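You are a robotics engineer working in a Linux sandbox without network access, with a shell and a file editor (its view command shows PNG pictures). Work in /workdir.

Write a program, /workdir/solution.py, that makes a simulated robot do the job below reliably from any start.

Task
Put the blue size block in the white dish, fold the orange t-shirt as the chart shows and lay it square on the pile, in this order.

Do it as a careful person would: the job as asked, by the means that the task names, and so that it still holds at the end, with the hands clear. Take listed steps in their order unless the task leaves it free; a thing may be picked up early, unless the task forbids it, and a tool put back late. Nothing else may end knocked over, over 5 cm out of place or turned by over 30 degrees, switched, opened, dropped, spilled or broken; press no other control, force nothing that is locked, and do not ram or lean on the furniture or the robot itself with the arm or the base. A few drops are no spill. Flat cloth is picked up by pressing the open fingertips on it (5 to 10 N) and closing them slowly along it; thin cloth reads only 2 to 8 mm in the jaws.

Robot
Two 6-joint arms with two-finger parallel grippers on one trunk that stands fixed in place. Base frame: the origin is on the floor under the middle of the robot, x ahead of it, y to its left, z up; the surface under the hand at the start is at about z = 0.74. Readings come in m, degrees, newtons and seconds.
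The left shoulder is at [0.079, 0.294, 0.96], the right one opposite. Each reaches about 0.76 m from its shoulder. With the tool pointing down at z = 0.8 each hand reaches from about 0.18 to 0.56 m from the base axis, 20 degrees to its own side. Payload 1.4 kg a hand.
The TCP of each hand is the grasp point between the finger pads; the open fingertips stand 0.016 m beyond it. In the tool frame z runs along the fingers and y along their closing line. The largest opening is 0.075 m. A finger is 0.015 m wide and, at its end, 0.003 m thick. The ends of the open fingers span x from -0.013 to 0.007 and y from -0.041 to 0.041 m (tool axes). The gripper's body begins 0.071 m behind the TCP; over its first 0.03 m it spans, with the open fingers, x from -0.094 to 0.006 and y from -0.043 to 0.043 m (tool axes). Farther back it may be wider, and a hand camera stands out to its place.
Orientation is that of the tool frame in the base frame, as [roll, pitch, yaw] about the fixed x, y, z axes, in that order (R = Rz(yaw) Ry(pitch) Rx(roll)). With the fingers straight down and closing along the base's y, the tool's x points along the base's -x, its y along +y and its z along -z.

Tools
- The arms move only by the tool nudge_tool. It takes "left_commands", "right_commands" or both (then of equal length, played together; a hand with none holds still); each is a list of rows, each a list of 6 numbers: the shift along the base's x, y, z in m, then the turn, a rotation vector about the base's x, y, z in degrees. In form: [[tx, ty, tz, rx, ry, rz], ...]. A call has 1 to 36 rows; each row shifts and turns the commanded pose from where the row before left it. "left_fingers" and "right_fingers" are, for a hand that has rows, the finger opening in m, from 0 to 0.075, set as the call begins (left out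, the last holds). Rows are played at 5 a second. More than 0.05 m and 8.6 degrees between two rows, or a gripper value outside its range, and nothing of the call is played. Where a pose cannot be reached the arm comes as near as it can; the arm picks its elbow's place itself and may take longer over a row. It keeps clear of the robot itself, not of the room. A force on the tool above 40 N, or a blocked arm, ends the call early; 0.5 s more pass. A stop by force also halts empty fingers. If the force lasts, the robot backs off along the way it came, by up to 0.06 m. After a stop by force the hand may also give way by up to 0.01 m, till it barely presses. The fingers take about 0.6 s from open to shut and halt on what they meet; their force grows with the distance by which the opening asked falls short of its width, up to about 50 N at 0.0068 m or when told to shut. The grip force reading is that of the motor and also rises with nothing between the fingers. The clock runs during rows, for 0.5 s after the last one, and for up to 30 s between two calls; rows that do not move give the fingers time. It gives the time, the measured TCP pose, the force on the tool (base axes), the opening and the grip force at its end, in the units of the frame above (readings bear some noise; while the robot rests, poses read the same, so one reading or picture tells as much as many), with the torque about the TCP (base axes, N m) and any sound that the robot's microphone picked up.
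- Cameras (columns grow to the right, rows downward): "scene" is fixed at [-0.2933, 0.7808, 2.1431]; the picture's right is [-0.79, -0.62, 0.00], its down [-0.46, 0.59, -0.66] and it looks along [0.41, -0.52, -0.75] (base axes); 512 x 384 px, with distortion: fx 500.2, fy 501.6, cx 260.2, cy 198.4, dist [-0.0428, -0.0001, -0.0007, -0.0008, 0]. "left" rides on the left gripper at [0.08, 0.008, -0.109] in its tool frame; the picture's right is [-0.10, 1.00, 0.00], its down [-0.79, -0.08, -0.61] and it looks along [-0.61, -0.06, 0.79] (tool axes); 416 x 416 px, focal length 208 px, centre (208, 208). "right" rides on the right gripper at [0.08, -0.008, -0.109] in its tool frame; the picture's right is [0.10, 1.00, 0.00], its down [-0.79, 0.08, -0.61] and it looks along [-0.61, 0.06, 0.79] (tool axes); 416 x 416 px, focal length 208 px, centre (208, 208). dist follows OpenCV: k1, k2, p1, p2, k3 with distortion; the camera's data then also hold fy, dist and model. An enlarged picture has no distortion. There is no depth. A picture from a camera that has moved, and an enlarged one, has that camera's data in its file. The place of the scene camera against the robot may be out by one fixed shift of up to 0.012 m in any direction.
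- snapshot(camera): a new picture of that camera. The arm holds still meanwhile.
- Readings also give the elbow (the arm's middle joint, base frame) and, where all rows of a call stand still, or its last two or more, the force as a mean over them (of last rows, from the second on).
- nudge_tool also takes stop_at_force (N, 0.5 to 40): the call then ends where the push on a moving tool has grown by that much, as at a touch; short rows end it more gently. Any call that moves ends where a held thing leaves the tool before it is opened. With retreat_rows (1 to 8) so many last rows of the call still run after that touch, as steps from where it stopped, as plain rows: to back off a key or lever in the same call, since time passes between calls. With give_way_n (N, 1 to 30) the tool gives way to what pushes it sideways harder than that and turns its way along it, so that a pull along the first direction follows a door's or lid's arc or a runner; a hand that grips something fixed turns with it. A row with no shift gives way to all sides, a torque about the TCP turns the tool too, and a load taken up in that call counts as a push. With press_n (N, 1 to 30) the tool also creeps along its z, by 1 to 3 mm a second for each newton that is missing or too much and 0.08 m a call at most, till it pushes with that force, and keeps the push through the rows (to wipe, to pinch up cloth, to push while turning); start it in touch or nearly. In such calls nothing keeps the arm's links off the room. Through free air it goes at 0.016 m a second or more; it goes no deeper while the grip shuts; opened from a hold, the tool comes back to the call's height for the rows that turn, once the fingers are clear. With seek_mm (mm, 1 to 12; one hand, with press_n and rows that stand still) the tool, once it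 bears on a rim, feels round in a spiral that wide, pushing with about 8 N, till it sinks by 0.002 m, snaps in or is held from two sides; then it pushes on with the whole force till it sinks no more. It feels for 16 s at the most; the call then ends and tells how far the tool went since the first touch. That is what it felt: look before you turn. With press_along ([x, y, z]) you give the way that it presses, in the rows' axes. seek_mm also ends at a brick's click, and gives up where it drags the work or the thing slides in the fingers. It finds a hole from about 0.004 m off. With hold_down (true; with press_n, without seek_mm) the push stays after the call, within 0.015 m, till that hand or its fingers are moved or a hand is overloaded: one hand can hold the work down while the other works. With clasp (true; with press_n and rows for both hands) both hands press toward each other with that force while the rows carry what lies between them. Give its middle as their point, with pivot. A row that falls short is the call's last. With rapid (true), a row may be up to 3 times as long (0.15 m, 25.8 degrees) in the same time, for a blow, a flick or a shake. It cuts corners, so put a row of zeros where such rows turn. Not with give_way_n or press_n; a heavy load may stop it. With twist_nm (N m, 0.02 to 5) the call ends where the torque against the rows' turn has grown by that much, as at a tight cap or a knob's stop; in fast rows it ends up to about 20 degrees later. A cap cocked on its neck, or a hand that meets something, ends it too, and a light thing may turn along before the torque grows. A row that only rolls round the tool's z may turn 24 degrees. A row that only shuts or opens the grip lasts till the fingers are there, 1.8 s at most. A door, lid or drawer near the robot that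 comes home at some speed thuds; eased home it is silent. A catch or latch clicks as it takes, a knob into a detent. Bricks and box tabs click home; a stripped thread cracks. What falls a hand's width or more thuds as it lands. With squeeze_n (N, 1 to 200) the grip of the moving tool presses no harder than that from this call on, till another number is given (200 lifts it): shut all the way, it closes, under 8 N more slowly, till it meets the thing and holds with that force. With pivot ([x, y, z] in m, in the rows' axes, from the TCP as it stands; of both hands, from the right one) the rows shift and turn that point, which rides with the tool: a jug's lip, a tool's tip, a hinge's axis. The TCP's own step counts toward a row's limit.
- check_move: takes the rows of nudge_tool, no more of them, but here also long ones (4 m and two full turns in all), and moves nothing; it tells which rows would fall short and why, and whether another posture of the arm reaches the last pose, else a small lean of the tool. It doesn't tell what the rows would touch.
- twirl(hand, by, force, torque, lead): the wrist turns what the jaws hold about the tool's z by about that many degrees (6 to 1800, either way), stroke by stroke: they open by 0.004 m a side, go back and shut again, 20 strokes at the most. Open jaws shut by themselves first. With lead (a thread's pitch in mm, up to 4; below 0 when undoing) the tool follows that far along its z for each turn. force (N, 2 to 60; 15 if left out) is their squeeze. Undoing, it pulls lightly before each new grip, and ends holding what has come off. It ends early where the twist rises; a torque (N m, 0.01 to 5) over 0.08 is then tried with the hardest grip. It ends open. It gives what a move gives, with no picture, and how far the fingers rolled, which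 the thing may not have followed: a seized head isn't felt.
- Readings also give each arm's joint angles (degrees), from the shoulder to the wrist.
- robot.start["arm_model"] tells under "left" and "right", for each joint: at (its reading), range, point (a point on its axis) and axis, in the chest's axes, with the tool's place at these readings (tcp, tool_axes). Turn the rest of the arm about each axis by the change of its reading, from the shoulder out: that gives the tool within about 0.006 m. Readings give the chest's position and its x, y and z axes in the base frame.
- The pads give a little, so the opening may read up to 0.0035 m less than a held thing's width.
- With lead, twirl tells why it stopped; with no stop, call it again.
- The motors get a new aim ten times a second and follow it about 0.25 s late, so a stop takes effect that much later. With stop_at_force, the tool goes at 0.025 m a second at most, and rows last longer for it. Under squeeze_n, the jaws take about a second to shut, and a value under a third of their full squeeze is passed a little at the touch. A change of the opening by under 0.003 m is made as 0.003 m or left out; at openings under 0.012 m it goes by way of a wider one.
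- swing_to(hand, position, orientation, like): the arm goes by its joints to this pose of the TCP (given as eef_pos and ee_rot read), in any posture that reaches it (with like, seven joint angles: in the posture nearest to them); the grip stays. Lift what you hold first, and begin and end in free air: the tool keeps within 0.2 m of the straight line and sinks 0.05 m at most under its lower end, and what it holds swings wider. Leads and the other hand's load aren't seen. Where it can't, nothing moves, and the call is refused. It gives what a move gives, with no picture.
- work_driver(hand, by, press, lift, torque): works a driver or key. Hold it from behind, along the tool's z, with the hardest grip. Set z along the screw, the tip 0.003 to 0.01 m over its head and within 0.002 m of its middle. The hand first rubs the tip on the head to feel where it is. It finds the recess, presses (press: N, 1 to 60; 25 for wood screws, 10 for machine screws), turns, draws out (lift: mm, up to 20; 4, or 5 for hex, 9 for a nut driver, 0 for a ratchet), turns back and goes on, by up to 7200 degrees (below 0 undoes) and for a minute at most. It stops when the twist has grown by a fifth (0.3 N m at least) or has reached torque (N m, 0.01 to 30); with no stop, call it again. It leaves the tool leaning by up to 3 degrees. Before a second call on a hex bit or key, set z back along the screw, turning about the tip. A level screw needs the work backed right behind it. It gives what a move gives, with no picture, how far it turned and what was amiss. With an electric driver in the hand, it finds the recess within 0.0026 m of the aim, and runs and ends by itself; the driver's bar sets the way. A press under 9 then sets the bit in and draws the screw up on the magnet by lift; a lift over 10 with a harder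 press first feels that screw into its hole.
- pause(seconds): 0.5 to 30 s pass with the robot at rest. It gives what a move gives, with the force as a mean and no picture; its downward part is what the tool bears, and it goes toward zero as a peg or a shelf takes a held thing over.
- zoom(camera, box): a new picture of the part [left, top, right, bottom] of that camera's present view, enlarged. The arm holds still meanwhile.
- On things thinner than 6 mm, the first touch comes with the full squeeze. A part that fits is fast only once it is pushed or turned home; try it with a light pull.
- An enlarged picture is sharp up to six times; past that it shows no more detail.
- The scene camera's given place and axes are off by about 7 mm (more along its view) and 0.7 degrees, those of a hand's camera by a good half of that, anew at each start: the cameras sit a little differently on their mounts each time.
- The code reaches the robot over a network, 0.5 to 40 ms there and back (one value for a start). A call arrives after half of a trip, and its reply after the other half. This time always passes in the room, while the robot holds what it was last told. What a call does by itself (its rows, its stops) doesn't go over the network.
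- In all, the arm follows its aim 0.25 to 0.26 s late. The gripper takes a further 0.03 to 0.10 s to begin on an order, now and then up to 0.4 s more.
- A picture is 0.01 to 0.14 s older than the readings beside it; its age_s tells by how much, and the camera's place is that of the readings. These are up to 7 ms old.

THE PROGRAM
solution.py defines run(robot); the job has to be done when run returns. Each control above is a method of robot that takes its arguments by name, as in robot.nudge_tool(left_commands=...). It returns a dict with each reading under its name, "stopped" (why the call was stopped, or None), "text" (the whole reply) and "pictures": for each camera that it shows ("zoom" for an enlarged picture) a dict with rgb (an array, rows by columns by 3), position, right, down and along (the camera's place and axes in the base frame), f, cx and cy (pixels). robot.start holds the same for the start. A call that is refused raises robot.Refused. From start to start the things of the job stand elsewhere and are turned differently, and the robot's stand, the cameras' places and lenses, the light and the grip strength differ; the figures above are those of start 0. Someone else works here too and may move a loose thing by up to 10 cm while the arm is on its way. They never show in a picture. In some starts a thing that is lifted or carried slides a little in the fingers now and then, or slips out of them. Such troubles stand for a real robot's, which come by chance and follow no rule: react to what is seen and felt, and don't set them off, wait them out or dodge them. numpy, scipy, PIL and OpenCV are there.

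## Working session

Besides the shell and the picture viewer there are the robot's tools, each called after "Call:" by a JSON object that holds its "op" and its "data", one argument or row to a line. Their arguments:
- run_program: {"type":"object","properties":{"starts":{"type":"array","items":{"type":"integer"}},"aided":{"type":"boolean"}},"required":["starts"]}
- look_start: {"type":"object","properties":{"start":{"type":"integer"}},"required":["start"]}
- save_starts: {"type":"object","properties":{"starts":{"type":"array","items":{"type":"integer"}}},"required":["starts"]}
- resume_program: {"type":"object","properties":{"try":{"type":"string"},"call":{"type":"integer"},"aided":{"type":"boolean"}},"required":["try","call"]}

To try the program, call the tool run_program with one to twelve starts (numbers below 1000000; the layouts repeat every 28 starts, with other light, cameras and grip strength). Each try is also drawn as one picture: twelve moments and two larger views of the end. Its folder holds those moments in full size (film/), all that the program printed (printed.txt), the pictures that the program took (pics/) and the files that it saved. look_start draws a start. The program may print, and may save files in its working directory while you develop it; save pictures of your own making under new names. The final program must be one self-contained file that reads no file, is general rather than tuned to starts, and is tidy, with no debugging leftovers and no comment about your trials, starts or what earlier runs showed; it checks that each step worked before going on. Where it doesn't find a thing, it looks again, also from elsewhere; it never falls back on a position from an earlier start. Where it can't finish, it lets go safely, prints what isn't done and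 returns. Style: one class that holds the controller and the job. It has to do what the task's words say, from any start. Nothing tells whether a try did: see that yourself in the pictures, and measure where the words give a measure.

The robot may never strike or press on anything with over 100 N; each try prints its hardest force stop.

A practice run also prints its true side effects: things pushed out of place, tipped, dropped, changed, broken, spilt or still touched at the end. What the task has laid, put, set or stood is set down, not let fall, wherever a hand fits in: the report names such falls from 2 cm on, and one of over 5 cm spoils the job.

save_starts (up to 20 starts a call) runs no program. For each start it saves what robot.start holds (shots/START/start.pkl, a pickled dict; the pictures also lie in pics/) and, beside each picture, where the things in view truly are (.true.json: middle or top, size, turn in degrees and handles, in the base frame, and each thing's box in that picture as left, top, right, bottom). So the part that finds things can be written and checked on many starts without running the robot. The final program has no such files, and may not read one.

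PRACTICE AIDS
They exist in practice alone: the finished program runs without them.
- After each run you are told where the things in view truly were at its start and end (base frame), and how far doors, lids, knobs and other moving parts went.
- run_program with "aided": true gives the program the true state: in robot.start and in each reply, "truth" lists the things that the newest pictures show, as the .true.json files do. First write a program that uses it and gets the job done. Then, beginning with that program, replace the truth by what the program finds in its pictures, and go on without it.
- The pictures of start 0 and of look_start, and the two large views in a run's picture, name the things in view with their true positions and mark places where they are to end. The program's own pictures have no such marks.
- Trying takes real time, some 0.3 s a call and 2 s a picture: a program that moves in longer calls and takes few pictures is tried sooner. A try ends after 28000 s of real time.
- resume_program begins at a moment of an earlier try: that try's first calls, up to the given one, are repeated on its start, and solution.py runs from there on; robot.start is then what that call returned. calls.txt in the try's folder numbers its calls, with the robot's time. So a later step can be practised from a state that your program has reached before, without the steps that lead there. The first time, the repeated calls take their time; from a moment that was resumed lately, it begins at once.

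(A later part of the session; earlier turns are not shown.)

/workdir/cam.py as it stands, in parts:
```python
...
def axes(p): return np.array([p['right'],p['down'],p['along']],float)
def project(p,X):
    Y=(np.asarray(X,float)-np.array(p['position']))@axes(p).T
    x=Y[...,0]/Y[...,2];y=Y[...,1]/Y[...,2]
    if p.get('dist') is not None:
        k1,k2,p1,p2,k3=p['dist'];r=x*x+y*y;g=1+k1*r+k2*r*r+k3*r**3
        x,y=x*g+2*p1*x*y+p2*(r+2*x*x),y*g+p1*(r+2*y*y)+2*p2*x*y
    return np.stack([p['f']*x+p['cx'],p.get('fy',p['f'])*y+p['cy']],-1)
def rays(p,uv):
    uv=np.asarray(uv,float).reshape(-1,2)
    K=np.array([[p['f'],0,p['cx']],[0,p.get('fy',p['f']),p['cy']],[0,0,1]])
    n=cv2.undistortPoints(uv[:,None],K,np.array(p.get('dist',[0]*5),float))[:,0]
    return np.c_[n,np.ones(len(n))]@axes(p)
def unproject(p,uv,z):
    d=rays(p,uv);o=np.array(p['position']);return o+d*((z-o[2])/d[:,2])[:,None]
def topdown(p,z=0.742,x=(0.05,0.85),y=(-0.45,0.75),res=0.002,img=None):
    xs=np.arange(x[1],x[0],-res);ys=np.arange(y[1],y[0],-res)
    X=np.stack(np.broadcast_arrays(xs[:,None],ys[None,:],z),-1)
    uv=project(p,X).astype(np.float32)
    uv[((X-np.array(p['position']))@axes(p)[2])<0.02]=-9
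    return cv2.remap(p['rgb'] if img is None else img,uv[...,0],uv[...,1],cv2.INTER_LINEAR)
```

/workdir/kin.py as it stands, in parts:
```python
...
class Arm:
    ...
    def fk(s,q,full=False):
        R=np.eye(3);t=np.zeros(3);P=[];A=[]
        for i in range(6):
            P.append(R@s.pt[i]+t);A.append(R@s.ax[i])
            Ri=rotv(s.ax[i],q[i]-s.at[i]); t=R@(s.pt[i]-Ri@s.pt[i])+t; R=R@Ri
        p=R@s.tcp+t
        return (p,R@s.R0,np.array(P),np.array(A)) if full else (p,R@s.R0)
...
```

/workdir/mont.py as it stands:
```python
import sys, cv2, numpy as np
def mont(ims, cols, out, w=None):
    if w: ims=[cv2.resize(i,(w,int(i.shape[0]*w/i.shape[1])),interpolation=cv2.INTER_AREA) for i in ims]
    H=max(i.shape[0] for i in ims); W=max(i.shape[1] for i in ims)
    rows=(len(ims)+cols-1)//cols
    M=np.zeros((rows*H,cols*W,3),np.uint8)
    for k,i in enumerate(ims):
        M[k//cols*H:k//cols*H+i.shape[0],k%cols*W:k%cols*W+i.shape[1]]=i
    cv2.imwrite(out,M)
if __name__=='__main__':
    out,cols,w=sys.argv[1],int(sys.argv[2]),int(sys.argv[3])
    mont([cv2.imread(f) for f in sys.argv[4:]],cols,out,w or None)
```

Call:
{"op": "run_program", "data": {
  "starts": [6,16,15,10],
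  "aided": true
}}

```text
start 6: the program ran to its end; ended at 57 s after 46 calls; force stops 0; side effects: none; picture: runs/004_start6/film.png
truly, at the start (base frame, m): blue size block middle [0.356, -0.117, 0.791], turned -87.0 degrees; white dish top [0.623, -0.213, 0.744], turned -68.0 degrees; orange t-shirt middle [0.477, 0.188, 0.762], its own corners (two of the hem, then the upper outer ends) [[0.43, 0.191, 0.746], [0.449, 0.196, 0.741], [0.511, 0.116, 0.741], [0.404, 0.317, 0.743]], the middle of its top edge [0.558, 0.226, 0.742], 21% lying open; folded orange t-shirt middle [0.39, -0.121, 0.771], turned -92.0 degrees; folded orange t-shirt middle [0.399, -0.12, 0.75], turned -95.0 degrees
truly, at the end (base frame, m): blue size block middle [0.356, -0.117, 0.791], turned -87.0 degrees; white dish top [0.623, -0.213, 0.744], turned -68.0 degrees; orange t-shirt middle [0.333, 0.25, 0.749], its own corners (two of the hem, then the upper outer ends) [[0.502, 0.316, 0.742], [0.447, 0.061, 0.742], [0.281, 0.099, 0.754], [0.232, 0.521, 0.745]], the middle of its top edge [0.371, 0.303, 0.746], 57% lying open; folded orange t-shirt middle [0.39, -0.121, 0.771], turned -92.0 degrees; folded orange t-shirt middle [0.399, -0.12, 0.75], turned -95.0 degrees
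19 0.292 0.755] e[ 2.287 -3.542 14.4  ] er[-1.3 -0.4 -0. ] F[-0.1, -0.1, 8.1] gap0.0027 g43.2  []
t30.7 rt120 left p[0.422 0.204 1.342] e[ 2.1  4.3 -8.2] er[0.4 1.7 0.3] F[1.2, -0.4, 0.3] gap0.0027 g43.3  []
    scene hang shirt [[0.423, 0.238, 0.942], [0.355, 0.187, 0.788], [0.525, 0.227, 0.848], [0.432, 0.205, 1.314]] [0.419, 0.252, 1.099] 0.14 1.341
t34.5 rt148 left p[0.4   0.521 0.919] e[ 0.1  0.9 -0.7] er[-0.2 -0.1 -0.7] F[-3.0, -2.5, -0.3] gap0.0027 g43.4  []
    right tip shirt [[0.418, 0.274, 0.742], [0.358, 0.182, 0.741], [0.498, 0.178, 0.741], [0.396, 0.508, 0.913]] [0.477, 0.418, 0.742] 0.39 0.929
    scene  shirt [[0.418, 0.274, 0.742], [0.358, 0.182, 0.741], [0.498, 0.178, 0.741], [0.396, 0.508, 0.913]] [0.477, 0.418, 0.742] 0.39 0.929
tip 2
t40.6 rt192 right p[0.498 0.209 0.767] e[ 5.875 11.664 26.   ] er[ 2.7 -2.1  0.1] F[-2.3, -3.0, 4.7] gap0.0501 g0.0  []
t46.7 rt242 right p[0.499 0.211 0.767] e[ 6.675 14.264 25.7  ] er[ 3.3 -2.5  0.2] F[-2.2, -2.4, 1.8] gap0.0045 g16.7  []
t49.8 rt319 left p[0.503 0.509 1.137] e[  3.2 -41.  -13.2] er[-6.5  2.4 -6. ] F[-0.3, -6.2, 1.3] gap0.0027 g43.4  []
t49.8 rt319 right p[0.488 0.071 1.149] e[-12.2  41.4  -1.2] er[4.1 0.1 5.7] F[1.8, 9.2, 1.2] gap0.0045 g17.0  []
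    scene diag shirt [[0.48, 0.303, 0.823], [0.459, 0.028, 0.879], [0.487, 0.075, 1.105], [0.506, 0.498, 1.111]] [0.51, 0.275, 1.02] 0.17 1.144
t53.2 rt378 left p[0.264 0.559 0.778] e[ -5.9 -40.8  -2.1] er[-10.    1.3  -0.4] F[2.9, -1.0, -1.5] gap0.0027 g42.7  []
t53.2 rt378 right p[0.276 0.129 0.785] e[ 5.6 48.5  4.7] er[10.4 -1.6 -0.2] F[1.4, 8.7, 0.1] gap0.0042 g15.7  []
t54.5 rt387 left p[0.251 0.55  0.898] e[ 0.9  0.2 -2.4] er[-0.6  0.2  0. ] F[1.4, 4.0, -1.4] gap0.0747 g0.0  []
t54.5 rt387 right p[0.248 0.05  0.896] e[-2.4 -0.2 -3.7] er[-0.2  0.5 -0.2] F[3.3, 6.4, -0.9] gap0.075 g0.0  []
t56.7 rt388 left p[0.25  0.332 1.079] e[ 0.   1.6 -1.3] er[-0.4  0.2  0.3] F[-2.0, -1.9, -4.9] gap0.0747 g0.0  []
t56.7 rt388 right p[ 0.25  -0.1    1.048] e[ 0.4 -0.2 -1.6] er[-0.5  0.2 -0.1] F[-3.3, -2.4, -5.0] gap0.075 g0.1  []
    left laid shirt [[0.502, 0.316, 0.742], [0.447, 0.061, 0.742], [0.281, 0.099, 0.754], [0.232, 0.521, 0.745]] [0.371, 0.303, 0.746] 0.57 0.785
    right  shirt [[0.502, 0.316, 0.742], [0.447, 0.061, 0.742], [0.281, 0.099, 0.754], [0.232, 0.521, 0.745]] [0.371, 0.303, 0.746] 0.57 0.785
    scene  shirt [[0.502, 0.316, 0.742], [0.447, 0.061, 0.742], [0.281, 0.099, 0.754], [0.232, 0.521, 0.745]] [0.371, 0.303, 0.746] 0.57 0.785

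start 16: the program ran to its end; ended at 56 s after 46 calls; force stops 0; side effects: none; picture: runs/004_start16/film.png
truly, at the start (base frame, m): blue size block middle [0.326, -0.186, 0.791], turned -78.0 degrees; white dish top [0.584, -0.154, 0.744], turned -94.0 degrees; orange t-shirt middle [0.436, 0.191, 0.762], its own corners (two of the hem, then the upper outer ends) [[0.39, 0.204, 0.746], [0.41, 0.205, 0.741], [0.455, 0.113, 0.741], [0.391, 0.332, 0.744]], the middle of its top edge [0.523, 0.212, 0.742], 21% lying open; folded orange t-shirt middle [0.361, -0.184, 0.771], turned -82.0 degrees; folded orange t-shirt middle [0.373, -0.174, 0.75], turned -85.0 degrees; white dish middle [0.584, -0.154, 0.751], turned -94.0 degrees
truly, at the end (base frame, m): blue size block middle [0.326, -0.186, 0.791], turned -78.0 degrees; white dish top [0.584, -0.154, 0.744], turned -94.0 degrees; orange t-shirt middle [0.363, 0.322, 0.748], its own corners (two of the hem, then the upper outer ends) [[0.479, 0.46, 0.742], [0.48, 0.159, 0.742], [0.273, 0.079, 0.747], [0.25, 0.566, 0.743]], the middle of its top edge [0.346, 0.342, 0.746], 56% lying open; folded orange t-shirt middle [0.361, -0.184, 0.771], turned -82.0 degrees; folded orange t-shirt middle [0.373, -0.174, 0.75], turned -85.0 degrees
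  []
t25.6 rt50 left p[0.402 0.306 0.757] e[ 3.699 -2.284 15.9  ] er[-1.2 -0.6  0.1] F[0.1, 1.0, 8.8] gap0.0024 g57.9  []
t30.3 rt134 left p[0.419 0.202 1.34 ] e[ -1.2   2.3 -10.1] er[0.2 1.9 0.1] F[0.7, 0.0, 2.3] gap0.0023 g57.2  []
    scene hang shirt [[0.48, 0.24, 0.954], [0.369, 0.232, 0.798], [0.463, 0.125, 0.86], [0.423, 0.201, 1.327]] [0.485, 0.233, 1.112] 0.11 1.357
t34.3 rt169 left p[0.397 0.52  0.922] e[-2.7  0.   1.8] er[-0.1 -0.2 -0.5] F[-9.0, -4.3, -1.7] gap0.0023 g57.7  []
    right tip shirt [[0.473, 0.327, 0.75], [0.37, 0.204, 0.742], [0.483, 0.101, 0.743], [0.386, 0.515, 0.91]] [0.425, 0.356, 0.755] 0.31 0.919
    scene  shirt [[0.473, 0.327, 0.75], [0.37, 0.204, 0.742], [0.483, 0.101, 0.743], [0.386, 0.515, 0.91]] [0.425, 0.356, 0.755] 0.31 0.919
tip 2
t39.9 rt222 right p[0.484 0.128 0.759] e[ 4.817  7.007 18.3  ] er[ 1.6 -1.7 -0.1] F[-8.9, -8.9, 4.1] gap0.05 g0.0  []
t46.0 rt357 right p[0.484 0.132 0.759] e[ 4.917 11.207 17.7  ] er[ 2.4 -1.7  0.3] F[-1.9, -1.8, 2.5] gap0.0031 g16.6  []
t49.1 rt388 left p[0.502 0.537 1.143] e[  2.  -12.7  -6.6] er[-2.5  1.3 -2.5] F[1.0, -1.5, 1.9] gap0.0022 g56.7  []
t49.1 rt388 right p[0.496 0.046 1.148] e[-3.9 15.8 -1.9] er[1.4 0.4 2.3] F[0.3, 3.9, -0.4] gap0.0031 g16.4  []
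    scene diag shirt [[0.485, 0.44, 0.777], [0.466, 0.112, 0.799], [0.5, 0.038, 1.131], [0.501, 0.537, 1.126]] [0.55, 0.296, 1.091] 0.2 1.161
t52.5 rt412 left p[0.267 0.585 0.775] e[ -3.4 -14.8  -4.8] er[-4.   0.5 -0.5] F[3.8, 2.6, -1.5] gap0.0022 g56.3  []
t52.5 rt412 right p[0.273 0.098 0.78 ] e[ 3.3 17.9  0. ] er[ 4.4 -0.8 -0. ] F[6.1, 11.0, -1.5] gap0.0031 g16.6  []
t53.8 rt419 left p[0.249 0.552 0.897] e[-0.9  2.4 -3.2] er[-0.8 -0.2  0.3] F[-0.6, 0.2, -1.9] gap0.0748 g0.0  []
t53.8 rt419 right p[0.25  0.05  0.894] e[ 0.2  0.4 -5.6] er[-0.2  0.5 -0.2] F[-1.0, -2.6, -3.1] gap0.075 g0.0  []
t56.0 rt420 left p[0.25  0.332 1.079] e[ 0.2  1.5 -1.3] er[-0.2  0.1 -0.5] F[0.4, 2.0, -3.5] gap0.0748 g0.1  []
t56.0 rt420 right p[ 0.248 -0.099  1.048] e[-1.7  1.2 -1.8] er[-0.2  0.2  0.5] F[-2.4, -3.0, -5.1] gap0.075 g0.1  []
    left laid shirt [[0.479, 0.46, 0.742], [0.48, 0.159, 0.742], [0.273, 0.079, 0.747], [0.25, 0.566, 0.743]] [0.346, 0.342, 0.746] 0.56 0.774
    right  shirt [[0.479, 0.46, 0.742], [0.48, 0.159, 0.742], [0.273, 0.079, 0.747], [0.25, 0.566, 0.743]] [0.346, 0.342, 0.746] 0.56 0.774
    scene  shirt [[0.479, 0.46, 0.742], [0.48, 0.159, 0.742], [0.273, 0.079, 0.747], [0.25, 0.566, 0.743]] [0.346, 0.342, 0.746] 0.56 0.774

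start 15: the program ran to its end; ended at 56 s after 46 calls; force stops 0; side effects: none; picture: runs/004_start15/film.png
truly, at the start (base frame, m): blue size block middle [0.344, -0.218, 0.791], turned -73.0 degrees; white dish top [0.6, -0.28, 0.744], turned -90.0 degrees; orange t-shirt middle [0.347, 0.112, 0.762], its own corners (two of the hem, then the upper outer ends) [[0.3, 0.11, 0.746], [0.318, 0.116, 0.741], [0.389, 0.044, 0.741], [0.26, 0.232, 0.744]], the middle of its top edge [0.423, 0.159, 0.742], 21% lying open; folded orange t-shirt middle [0.378, -0.214, 0.771], turned -77.0 degrees; folded orange t-shirt middle [0.389, -0.201, 0.75], turned -80.0 degrees; white dish middle [0.6, -0.28, 0.751], turned -90.0 degrees
truly, at the end (base frame, m): blue size block middle [0.344, -0.218, 0.791], turned -73.0 degrees; white dish top [0.6, -0.28, 0.744], turned -90.0 degrees; orange t-shirt middle [0.467, 0.541, 0.764], its own corners (two of the hem, then the upper outer ends) [[0.56, 0.537, 0.751], [0.402, 0.425, 0.742], [0.528, 0.467, 0.743], [0.257, 0.591, 0.746]], the middle of its top edge [0.498, 0.665, 0.756], 38% lying open; folded orange t-shirt middle [0.378, -0.214, 0.771], turned -77.0 degrees; folded orange t-shirt middle [0.389, -0.201, 0.75], turned -80.0 degrees
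.1  []
t25.6 rt47 left p[0.28  0.204 0.757] e[ 4.926 -8.06  16.4  ] er[-3.  -0.2 -0.2] F[-0.8, 1.4, 15.9] gap0.0026 g57.1  []
t30.3 rt113 left p[0.421 0.2   1.342] e[ 0.6 -0.2 -7.9] er[0.5 1.7 0. ] F[0.4, -1.6, 1.4] gap0.0026 g57.0  []
    scene hang shirt [[0.474, 0.259, 0.969], [0.383, 0.152, 0.81], [0.456, 0.28, 0.88], [0.426, 0.205, 1.324]] [0.383, 0.2, 1.131] 0.13 1.361
t34.0 rt141 left p[0.4   0.519 0.92 ] e[-0.3 -1.3  0.3] er[-0.3  0.1 -0.5] F[-7.3, -5.7, -2.1] gap0.0026 g57.2  []
    right tip shirt [[0.474, 0.278, 0.749], [0.375, 0.143, 0.742], [0.467, 0.212, 0.741], [0.382, 0.516, 0.907]] [0.424, 0.442, 0.743] 0.37 0.922
    scene  shirt [[0.474, 0.278, 0.749], [0.375, 0.143, 0.742], [0.467, 0.212, 0.741], [0.382, 0.516, 0.907]] [0.424, 0.442, 0.743] 0.37 0.922
tip 1
t39.6 rt182 right p[0.382 0.172 0.766] e[ 5.178  8.744 24.8  ] er[ 2.4 -1.4 -0.1] F[3.9, 4.3, 7.2] gap0.0499 g0.0  []
t45.8 rt222 right p[0.381 0.175 0.765] e[ 4.678 12.044 24.3  ] er[ 3.1 -1.3  0.1] F[-1.3, -1.1, 4.5] gap0.0 g29.3  []
t48.9 rt248 left p[0.5   0.55  1.141] e[ 0.3 -0.3 -9.2] er[-0.8  1.6 -0.3] F[1.9, 1.4, 0.8] gap0.0026 g57.5  []
t48.9 rt248 right p[0.5   0.031 1.147] e[-0.2  0.8 -3.2] er[-0.3  0.4  0.1] F[3.0, 1.3, 1.4] gap0.0 g29.0  []
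    scene diag shirt [[0.566, 0.53, 0.764], [0.403, 0.424, 0.742], [0.529, 0.467, 0.743], [0.493, 0.555, 1.12]] [0.465, 0.597, 0.907] 0.24 1.148
t52.2 rt352 left p[0.272 0.602 0.778] e[ 2.2  1.9 -1.6] er[-0.2 -0.2 -0.5] F[3.6, 2.6, -0.8] gap0.0026 g56.7  []
t52.2 rt352 right p[0.27  0.078 0.777] e[-0.1 -1.8 -3.4] er[-0.6  0.6 -0.2] F[2.8, 4.1, 0.3] gap0.0 g28.8  []
t53.5 rt369 left p[0.249 0.551 0.898] e[-0.8  0.7 -1.7] er[-0.5  0.2  0.1] F[-1.5, -1.6, -2.1] gap0.0744 g0.0  []
t53.5 rt369 right p[0.25  0.048 0.898] e[-0.1 -2.4 -2.1] er[-0.4  0.3 -0.2] F[-0.3, -1.9, -1.8] gap0.0749 g0.0  []
t55.7 rt371 left p[0.251 0.331 1.078] e[ 1.1  0.8 -1.6] er[-0.4  0.  -0.3] F[-3.0, 0.5, -6.0] gap0.0744 g0.1  []
t55.7 rt371 right p[ 0.251 -0.1    1.048] e[ 0.6  0.4 -1.8] er[-0.3  0.4  0. ] F[3.2, 4.8, 2.4] gap0.0749 g0.0  []
    left laid shirt [[0.56, 0.537, 0.751], [0.402, 0.425, 0.742], [0.528, 0.467, 0.743], [0.257, 0.591, 0.746]] [0.498, 0.665, 0.756] 0.38 0.817
    right  shirt [[0.56, 0.537, 0.751], [0.402, 0.425, 0.742], [0.528, 0.467, 0.743], [0.257, 0.591, 0.746]] [0.498, 0.665, 0.756] 0.38 0.817
    scene  shirt [[0.56, 0.537, 0.751], [0.402, 0.425, 0.742], [0.528, 0.467, 0.743], [0.257, 0.591, 0.746]] [0.498, 0.665, 0.756] 0.38 0.817

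start 10: the program ran to its end; ended at 57 s after 46 calls; force stops 0; side effects: none; picture: runs/004_start10/film.png
truly, at the start (base frame, m): blue size block middle [0.336, -0.214, 0.791], turned -98.0 degrees; white dish top [0.598, -0.186, 0.744], turned -90.0 degrees; orange t-shirt middle [0.438, 0.18, 0.762], its own corners (two of the hem, then the upper outer ends) [[0.392, 0.19, 0.746], [0.412, 0.192, 0.741], [0.461, 0.103, 0.741], [0.387, 0.319, 0.743]], the middle of its top edge [0.524, 0.205, 0.742], 21% lying open; folded orange t-shirt middle [0.369, -0.225, 0.771], turned -103.0 degrees; folded orange t-shirt middle [0.378, -0.228, 0.75], turned -106.0 degrees; white dish middle [0.598, -0.186, 0.751], turned -90.0 degrees
truly, at the end (base frame, m): blue size block middle [0.336, -0.214, 0.791], turned -98.0 degrees; white dish top [0.598, -0.186, 0.744], turned -90.0 degrees; orange t-shirt middle [0.363, 0.286, 0.746], its own corners (two of the hem, then the upper outer ends) [[0.408, 0.232, 0.742], [0.315, 0.067, 0.742], [0.586, 0.199, 0.752], [0.201, 0.511, 0.75]], the middle of its top edge [0.472, 0.446, 0.742], 64% lying open; folded orange t-shirt middle [0.369, -0.225, 0.771], turned -103.0 degrees; folded orange t-shirt middle [0.378, -0.228, 0.75], turned -106.0 degrees
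eft p[0.401 0.292 0.757] e[ 5.389 -3.63  16.   ] er[-1.6 -0.7  0.2] F[0.3, -0.2, 8.2] gap0.0025 g50.7  []
t31.2 rt126 left p[0.422 0.203 1.338] e[  2.1   2.9 -11.9] er[0.2 2.1 0.5] F[0.1, 1.4, -1.8] gap0.0025 g50.6  []
    scene hang shirt [[0.418, 0.225, 0.951], [0.395, 0.143, 0.798], [0.474, 0.294, 0.867], [0.429, 0.213, 1.321]] [0.4, 0.209, 1.112] 0.13 1.347
t35.0 rt156 left p[0.4   0.521 0.921] e[-0.4  0.9  0.9] er[-0.3  0.1 -0.4] F[-8.7, -6.3, -2.9] gap0.0025 g50.7  []
    right tip shirt [[0.392, 0.29, 0.742], [0.381, 0.121, 0.742], [0.468, 0.225, 0.741], [0.386, 0.521, 0.914]] [0.412, 0.404, 0.745] 0.41 0.923
    scene  shirt [[0.392, 0.29, 0.742], [0.381, 0.121, 0.742], [0.468, 0.225, 0.741], [0.386, 0.521, 0.914]] [0.412, 0.404, 0.745] 0.41 0.923
tip 1
t40.5 rt194 right p[0.387 0.147 0.77 ] e[ 5.062  6.422 28.9  ] er[ 1.8 -1.2 -0.3] F[-1.7, -0.9, 9.2] gap0.0499 g0.0  []
t46.6 rt239 right p[0.389 0.152 0.768] e[ 6.762 10.822 27.   ] er[ 2.3 -1.9 -0.1] F[-2.0, -3.8, 6.4] gap0.0034 g12.6  []
t49.8 rt299 left p[0.503 0.532 1.14 ] e[  2.9 -17.5 -10.3] er[-3.3  1.6 -3.2] F[1.1, -2.4, -0.1] gap0.0025 g50.8  []
t49.8 rt299 right p[0.496 0.048 1.147] e[-3.5 17.5 -2.5] er[1.7 0.1 3.2] F[0.9, 4.6, -0.9] gap0.0034 g12.6  []
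    scene diag shirt [[0.497, 0.22, 0.916], [0.509, 0.029, 1.036], [0.556, 0.156, 0.85], [0.497, 0.536, 1.121]] [0.532, 0.406, 0.938] 0.18 1.142
t53.1 rt371 left p[0.27  0.582 0.78 ] e[  0.3 -17.8  -0.4] er[-4.6  0.4 -0.7] F[1.9, -0.8, -0.6] gap0.0025 g50.7  []
t53.1 rt371 right p[0.275 0.103 0.783] e[ 5.1 23.5  3.2] er[ 4.9 -0.4 -0.4] F[2.2, 6.4, 0.3] gap0.0034 g12.0  []
t54.5 rt379 left p[0.254 0.551 0.898] e[ 3.9  1.5 -1.7] er[ 0.  -0.1 -0.1] F[0.6, 2.8, -1.1] gap0.0745 g0.1  []
t54.5 rt379 right p[0.25  0.052 0.896] e[ 0.   2.  -4.2] er[-0.3  0.7 -0.2] F[-0.7, -1.4, -2.1] gap0.075 g0.0  []
t56.6 rt380 left p[0.251 0.333 1.077] e[ 1.2  3.1 -2.7] er[-0.3  0.5  0. ] F[-1.4, 1.2, -3.9] gap0.0745 g0.1  []
t56.6 rt380 right p[ 0.25  -0.1    1.048] e[-0.2 -0.3 -1.9] er[-0.3  0.1  0.3] F[-0.6, 1.8, -2.4] gap0.075 g0.0  []
    left laid shirt [[0.408, 0.232, 0.742], [0.315, 0.067, 0.742], [0.586, 0.199, 0.752], [0.201, 0.511, 0.75]] [0.472, 0.446, 0.742] 0.64 0.776
    right  shirt [[0.408, 0.232, 0.742], [0.315, 0.067, 0.742], [0.586, 0.199, 0.752], [0.201, 0.511, 0.75]] [0.472, 0.446, 0.742] 0.64 0.776
    scene  shirt [[0.408, 0.232, 0.742], [0.315, 0.067, 0.742], [0.586, 0.199, 0.752], [0.201, 0.511, 0.75]] [0.472, 0.446, 0.742] 0.64 0.776
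```

```bash
cd /workdir; ls -d runs/*
```

```text
runs/002_start0
runs/003_start6
runs/004_start10
runs/004_start15
runs/004_start16
runs/004_start6
```

```bash
cd /workdir
python3 - <<'EOF'
import pickle,cv2,numpy as np
from cam import *
from mont import mont
ims=[]
for s in (6,16,15,10):
    L=pickle.load(open(f'runs/004_start{s}/log.pkl','rb'))
    for e in L:
        if e['tag'] in('tip','diag','laid'):
            im=e['pic']['rgb'][:,:,::-1]
            if e['cam']!='scene': im=im[::-1,::-1]
            ims.append(cv2.resize(im,None,fx=384/im.shape[0],fy=384/im.shape[0]))
    ims.append(L[-1]['pic']['rgb'][:,:,::-1])
mont(ims,4,'v/a.png')
EOF
cat runs/004_start10/calls.txt | tail -22 | tr '\n' ';'
```

```text
25 18.4 s snapshot;26 20.7 s nudge_tool;27 22.4 s nudge_tool;28 24.1 s nudge_tool;29 26.5 s nudge_tool;30 31.2 s nudge_tool;31 31.2 s snapshot;32 35.0 s nudge_tool;33 36.9 s nudge_tool;34 37.0 s snapshot;35 37.0 s snapshot;36 38.8 s nudge_tool;37 40.5 s nudge_tool;38 46.6 s nudge_tool;39 49.8 s nudge_tool;40 49.8 s snapshot;41 53.1 s nudge_tool;42 54.5 s nudge_tool;43 56.6 s nudge_tool;44 56.6 s snapshot;45 56.7 s snapshot;46 56.7 s snapshot;
```

View /workdir/v/a.png

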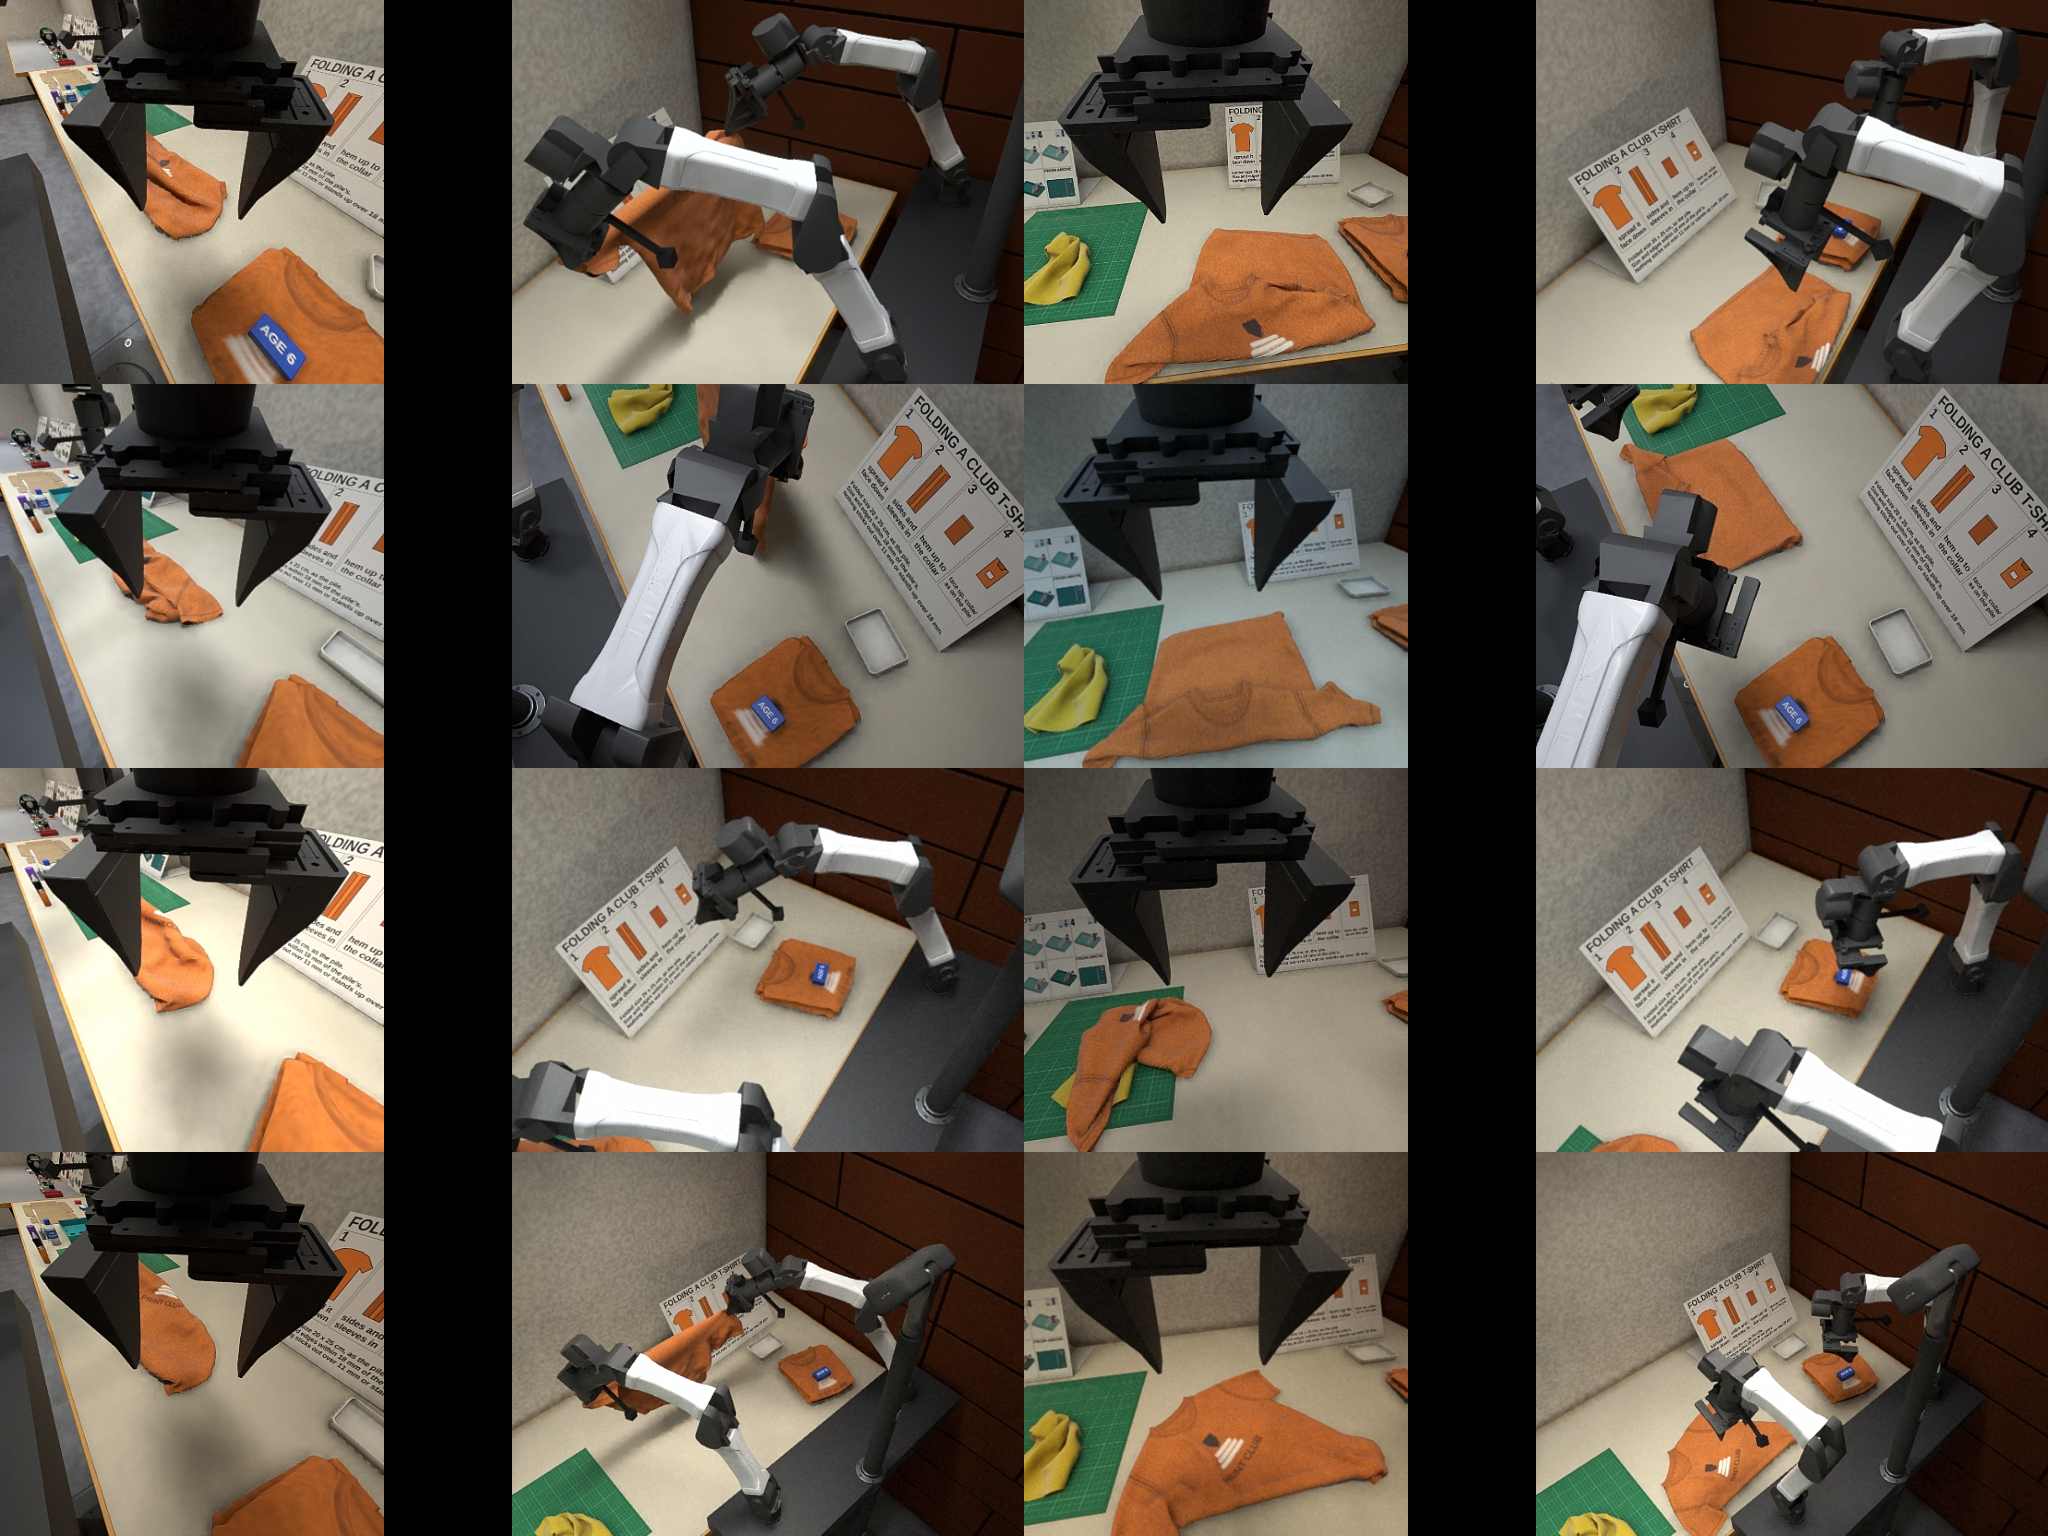

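```bash
cd /workdir; python3 - <<'EOF'
import pickle,cv2,numpy as np
from cam import *
from mont import mont
ims=[]
L=pickle.load(open(f'runs/004_start10/log.pkl','rb'))
for c in ('left','right'):
  for e in L:
    if e['tag']=='cal' and e['cam']==c:
        ims.append(topdown(e['pic'],z=0.74,x=(0.05,0.95),y=(-0.6,0.9),res=0.003)[:,:,::-1])
mont(ims,4,'v/a.png')
EOF
```

```text
(no output)
```

View /workdir/v/a.png

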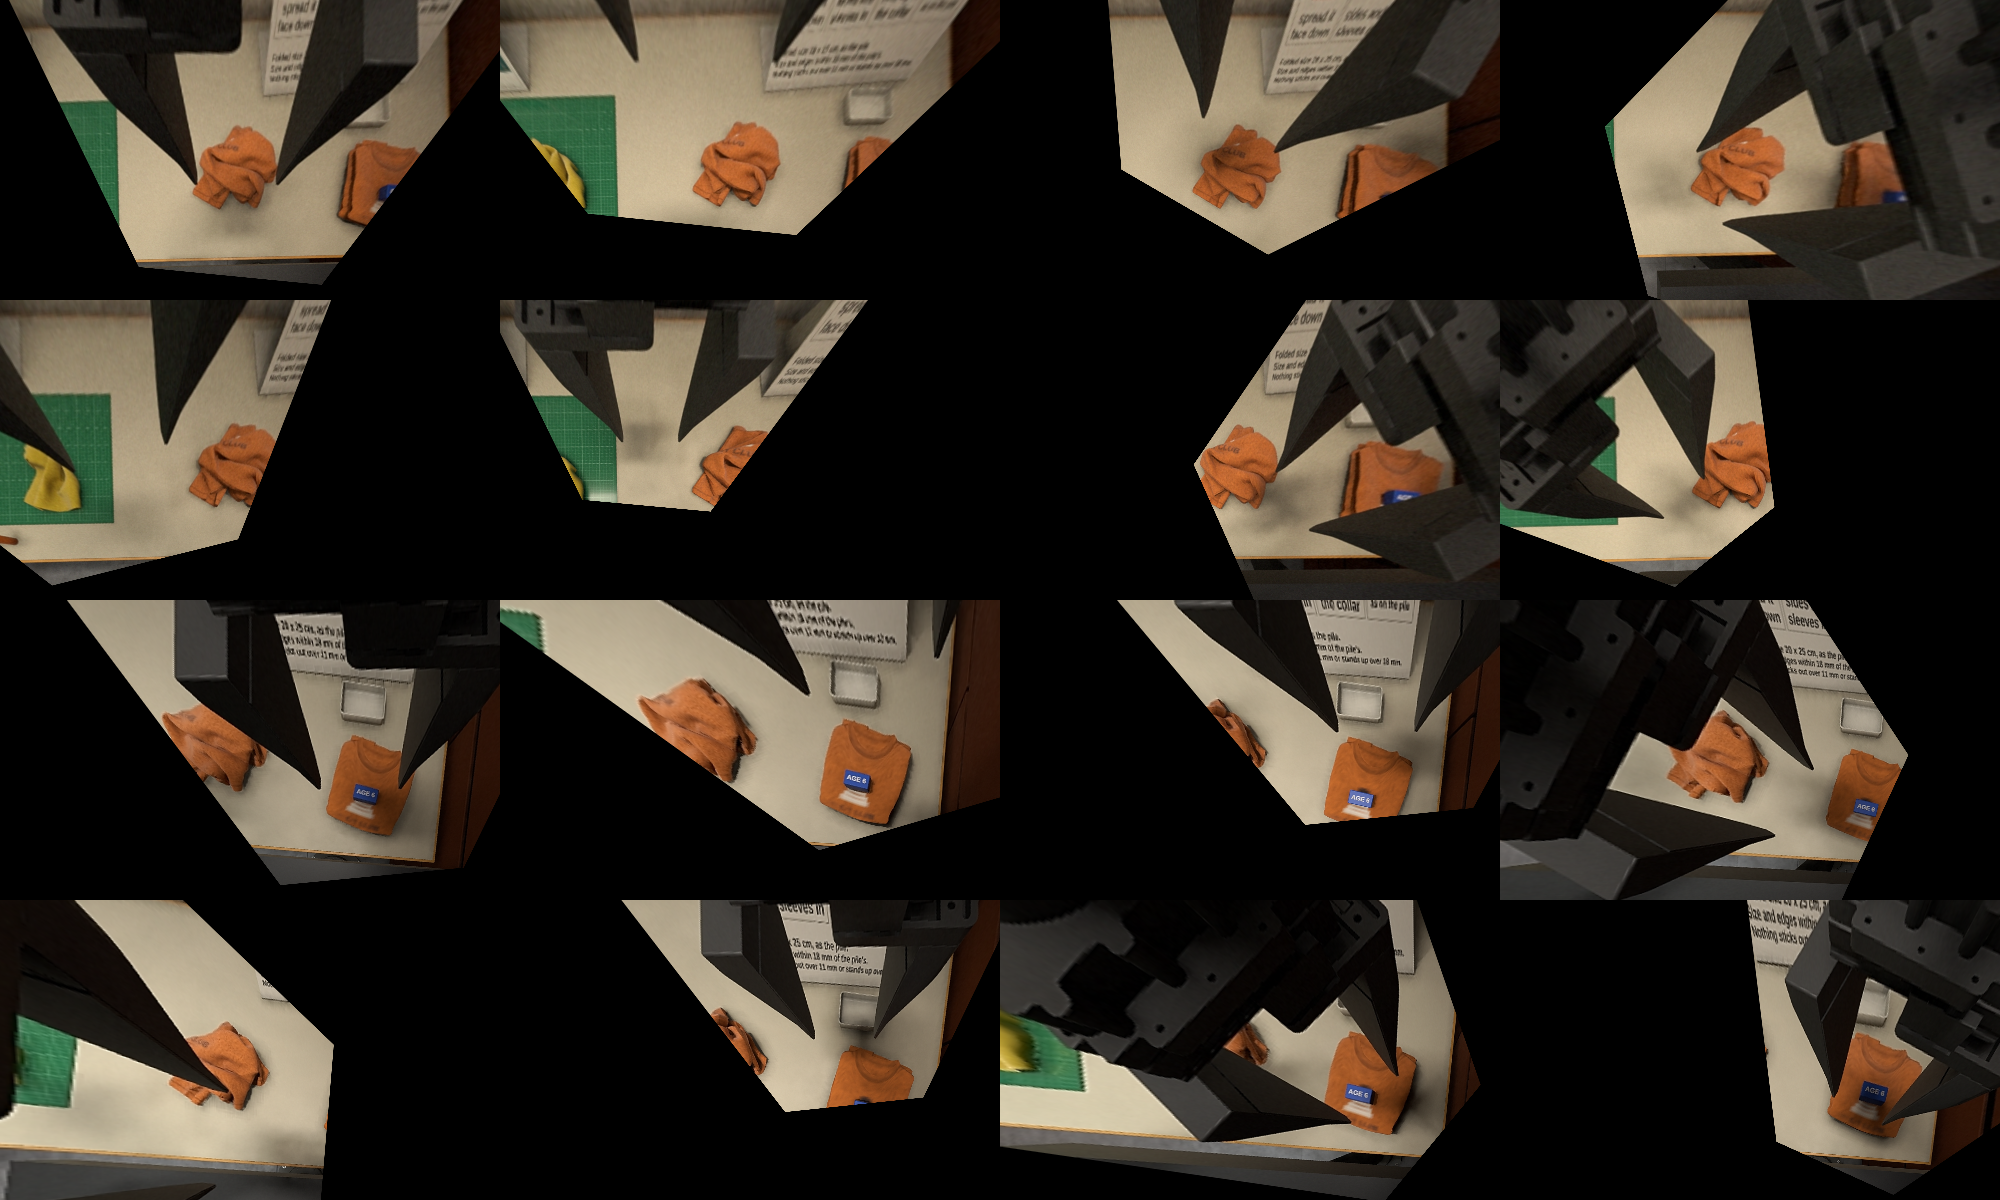

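```bash
cd /workdir; cat > ba.py <<'EOF'
import pickle,cv2,numpy as np,sys,time
from scipy.spatial.transform import Rotation as Rot
from scipy.optimize import least_squares
from cam import *
import kin
np.set_printoptions(precision=2,suppress=True,linewidth=200)
X1,Y1,RES=1.15,0.9,0.0015
def gmask(p):
    m=np.full((416,416),255,np.uint8)
    cv2.fillPoly(m,[np.array([[30,300],[60,245],[135,170],[170,170],[180,265],[240,265],[245,170],[285,170],[350,245],[385,300],[330,416],[85,416]])],0)
    return m
def feats(p):
    T=topdown(p,z=0.75,x=(0.1,X1),y=(-0.5,Y1),res=RES)
    M=topdown(p,z=0.75,x=(0.1,X1),y=(-0.5,Y1),res=RES,img=gmask(p) if p['rgb'].shape[1]==416 else np.full((384,512),255,np.uint8))
    M=cv2.erode((M>250).astype(np.uint8),np.ones((13,13),np.uint8))
    g=np.log(T.astype(np.float32).mean(2)+12)
    g=np.clip((g-cv2.GaussianBlur(g,(0,0),20))*130+128,0,255).astype(np.uint8)
    S=cv2.SIFT_create(1500,contrastThreshold=0.02)
    k=S.detect(g,M);u={}
    for q in k: q.angle=0;u[q.pt]=q
    k,d=S.compute(g,list(u.values()))
    P=np.array([[X1-q.pt[1]*RES,Y1-q.pt[0]*RES,0.75] for q in k])
    d=np.sqrt(d/d.sum(1,keepdims=True))
    return project(p,P),P,d
def match(F):
    out=[]
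    for i in range(len(F)):
        for j in range(i):
            S=F[i][2]@F[j][2].T
            S[np.linalg.norm(F[i][1][:,None]-F[j][1][None],axis=2)>0.2]=0
            a=S.argmax(1);srt=np.sort(S,1);d1=np.sqrt(2-2*np.minimum(srt[:,-1],1));d2=np.sqrt(2-2*srt[:,-2])
            good=(d1<0.75*d2)&(S.argmax(0)[a]==np.arange(len(a)))&(d1<0.45)
            for k in np.nonzero(good)[0]: out.append((i,j,*F[i][0][k],*F[j][0][a[k]]))
    return np.array(out)
def load(run,s):
    L=[e for e in pickle.load(open(f'runs/{run}_start{s}/log.pkl','rb')) if e['tag']=='cal']
    d=pickle.load(open(f'shots/{s}/start.pkl','rb'))
    return L,{h:kin.Arm(d['arm_model'][h]) for h in('left','right')}
def poses(L,A,x,per=None,grav=None):
    C=[];R=[]
    for n,e in enumerate(L):
        p=e['pic'];c=np.array(p['position']);Rc=axes(p).T
        if e['cam']=='scene':
            c=c+x[24:27];Rc=Rot.from_rotvec(x[27:30]).as_matrix()@Rc
        else:
            h=e['cam'];o=0 if h=='left' else 12
            q=np.radians(np.array(e['r'][h+'_joint angles'])[[0,1,3,4,5,6]])
            dq=x[o:o+6]+(per[n] if per is not None else 0)
            p0,R0=A[h].fk(q);p1,R1=A[h].fk(q+dq)
            c=p1+R1@(R0.T@(c-p0)+x[o+6:o+9]);Rc=R1@Rot.from_rotvec(x[o+9:o+12]).as_matrix()@R0.T@Rc
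        C.append(c);R.append(Rc)
    return np.array(C),np.array(R)
def norm(L,M):
    out=[]
    for col,uv in ((0,M[:,2:4]),(1,M[:,4:6])):
        n=np.zeros((len(M),3))
        for i,e in enumerate(L):
            m=M[:,col]==i
            if m.any(): n[m]=rays(e['pic'],uv[m])@np.linalg.inv(axes(e['pic']))
        out.append(n/np.linalg.norm(n,axis=1)[:,None])
    return out
def epi(C,R,M,N):
    i,j=M[:,0].astype(int),M[:,1].astype(int)
    a=np.einsum('nij,nj->ni',R[i],N[0]);b=np.einsum('nij,nj->ni',R[j],N[1]);t=C[j]-C[i]
    e=np.einsum('ni,ni->n',np.cross(a,b),t)/np.sqrt((np.cross(b,t)**2).sum(1)+(np.cross(a,t)**2).sum(1))
    ab=(a*b).sum(1);s=((t*a).sum(1)-ab*(t*b).sum(1))/(1-ab**2+1e-9)
    return e*208,C[i]+a*s[:,None]
SIG=np.r_[np.tile(np.r_[np.radians([2]*6),[.003]*3,np.radians([.4]*3)],2),[.012]*3,np.radians([.6]*3)]
if __name__=='__main__':
  for s in map(int,sys.argv[2:]):
    L,A=load(sys.argv[1],s);t=time.time();F=[feats(e['pic']) for e in L];M=match(F);N=norm(L,M);print('start',s,len(M),'matches',round(time.time()-t,1))
    x=np.zeros(30)
    for sc in (8,3,1):
        def f(x):
            e=epi(*poses(L,A,x),M,N)[0];return np.r_[np.sign(e)*np.sqrt(np.log1p((e/sc)**2))*.5,x/SIG]
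        x=least_squares(f,x,x_scale=SIG,max_nfev=15).x
    e,X=epi(*poses(L,A,x),M,N);print('med |e|',np.median(abs(e)).round(2),(abs(e)<1).mean().round(2))
    for o in(0,12):print(np.degrees(x[o:o+6]),x[o+6:o+9]*1000,np.degrees(x[o+9:o+12]))
    print(x[24:27]*1000,np.degrees(x[27:]))
    n=len(L);y=np.r_[x,np.zeros(n*6)];S2=np.r_[SIG,np.full(n*6,np.radians(.3))]
    def f(y):
        e=epi(*poses(L,A,y[:30],y[30:].reshape(n,6)),M,N)[0];return np.r_[np.sign(e)*np.sqrt(np.log1p((e/.7)**2)),y/S2]
    y=least_squares(f,y,x_scale=S2,max_nfev=12).x
    per=y[30:].reshape(n,6);x2=y[:30]
    e,X=epi(*poses(L,A,x2,per),M,N);print('per-view med |e|',np.median(abs(e)).round(2),(abs(e)<1).mean().round(2),'per rms',np.degrees(per[:-1].std(0)))
    for o in(0,12):print(np.degrees(x2[o:o+6]),x2[o+6:o+9]*1000,np.degrees(x2[o+9:o+12]))
    for nm,(C,R) in (('raw',poses(L,A,x*0)),('const',poses(L,A,x)),('per',poses(L,A,x2,per))):
        E=[]
        for k,en in enumerate(L):
            p=dict(en['pic']);p.update(position=C[k],right=R[k][:,0],down=R[k][:,1],along=R[k][:,2])
            for t in en['truth']:
                if t['name']=='blue size block' and 'box' in t:
                    b=t['box']
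                    if min(b)>2 and max(b)<413 and gmask(p)[b[1]:b[3],b[0]:b[2]].all(): E.append((en['cam'][0],(1000*(unproject(p,[(b[0]+b[2])/2,(b[1]+b[3])/2],0.791)[0]-t['centre'])[:2]).round().astype(int).tolist()))
        print(nm,E)
    g=(abs(e)<1)&(X[:,1]>0.52)&(X[:,1]<0.6)&(X[:,0]<0.7);print('mat z',np.median(X[g,2]).round(4) if g.any() else None,g.sum())
    pickle.dump((M,x,y),open(f'v/ba{s}.pkl','wb'))
EOF
time python3 ba.py 004 10 6 15 16
```

```text
start 10 875 matches 9.4
med |e| 0.59 0.65
[-0.93 -0.34  0.84  0.76 -0.09 -1.63] [-0.96 -1.32 -1.7 ] [ 0.41 -0.43  0.11]
[-0.83  0.4   0.1   4.5   2.08 -4.45] [-2.93 -3.39 -5.41] [-0.38 -0.55 -0.04]
[-6.43 -3.8   0.17] [-0.36  0.36 -0.19]
per-view med |e| 0.35 0.69 per rms [0.07 0.07 0.09 0.12 0.1  0.11]
[ 0.39  0.16  0.14  0.89 -0.22 -1.51] [-0.37 -1.5   0.02] [ 0.18 -0.32  0.12]
[-2.16  1.94  0.08  3.69  1.61 -4.85] [-3.76 -1.86 -2.08] [-0.14 -0.29 -0.11]
raw []
const []
per []
mat z 0.7485 6
start 6 887 matches 9.4
med |e| 0.51 0.65
[-1.29  0.63 -0.13  3.91 -0.91 -0.5 ] [-0.72  0.35 -4.05] [ 0.15 -0.47  0.  ]
[ 1.2   0.8  -1.14  2.37  0.02 -3.27] [ 2.22 -1.92 -3.44] [-0.26 -0.17 -0.06]
[-6.9   0.34 -1.97] [0.   0.47 0.  ]
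per-view med |e| 0.29 0.69 per rms [0.08 0.07 0.06 0.12 0.12 0.08]
[-0.94  0.58  0.3   3.13 -1.09 -0.1 ] [-0.82  0.37 -1.13] [ 0.11 -0.28 -0.01]
[ 1.21  1.14 -1.27  1.83 -0.13 -3.13] [ 2.29 -0.66 -1.82] [-0.08  0.09 -0.11]
raw []
const []
per []
mat z 0.7465 7
start 15 1087 matches 11.3
med |e| 0.52 0.63
[ 0.69  0.71 -0.81  0.45  1.25 -0.44] [ 2.71  1.78 -2.91] [-0.04 -0.12 -0.04]
[-0.14  0.95  0.18  0.89  1.21 -0.9 ] [-0.67 -2.74 -3.24] [-0.12 -0.35  0.07]
[-1.14  4.77 -2.01] [ 0.24  0.02 -0.01]
per-view med |e| 0.31 0.66 per rms [0.11 0.12 0.09 0.1  0.08 0.12]
[ 0.59 -0.52 -0.13  0.9   1.11 -0.2 ] [-1.08  0.37  0.94] [-0.06  0.03 -0.01]
[ 0.07  0.64  0.48  0.37  1.16 -0.91] [ 0.1  -2.14 -0.13] [-0.1  -0.24  0.05]
raw []
const []
per []
mat z 0.7441 28
start 16 1259 matches 9.0
med |e| 0.52 0.68
[-1.28  1.17 -0.85  0.48  0.43 -1.5 ] [ 3.81 -2.91 -1.61] [-0.16  0.07  0.18]
[ 1.6   1.56 -0.95 -2.67  2.19  0.81] [ 1.7  -2.31 -4.52] [-0.35 -0.38  0.12]
[10.85  6.54  2.11] [ 0.3  -0.45 -0.13]
per-view med |e| 0.33 0.71 per rms [0.09 0.07 0.06 0.07 0.08 0.09]
[-1.19  0.59 -0.2   0.05  0.36 -1.51] [ 2.88 -3.26  0.26] [-0.13  0.09  0.19]
[ 1.77  0.77 -0.95 -2.11  2.18  1.15] [-0.84 -1.38 -0.97] [-0.02 -0.18  0.1 ]
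raw []
const []
per []
mat z 0.7352 14
real	1m29.657s
user	1m47.379s
sys	0m6.714s
```

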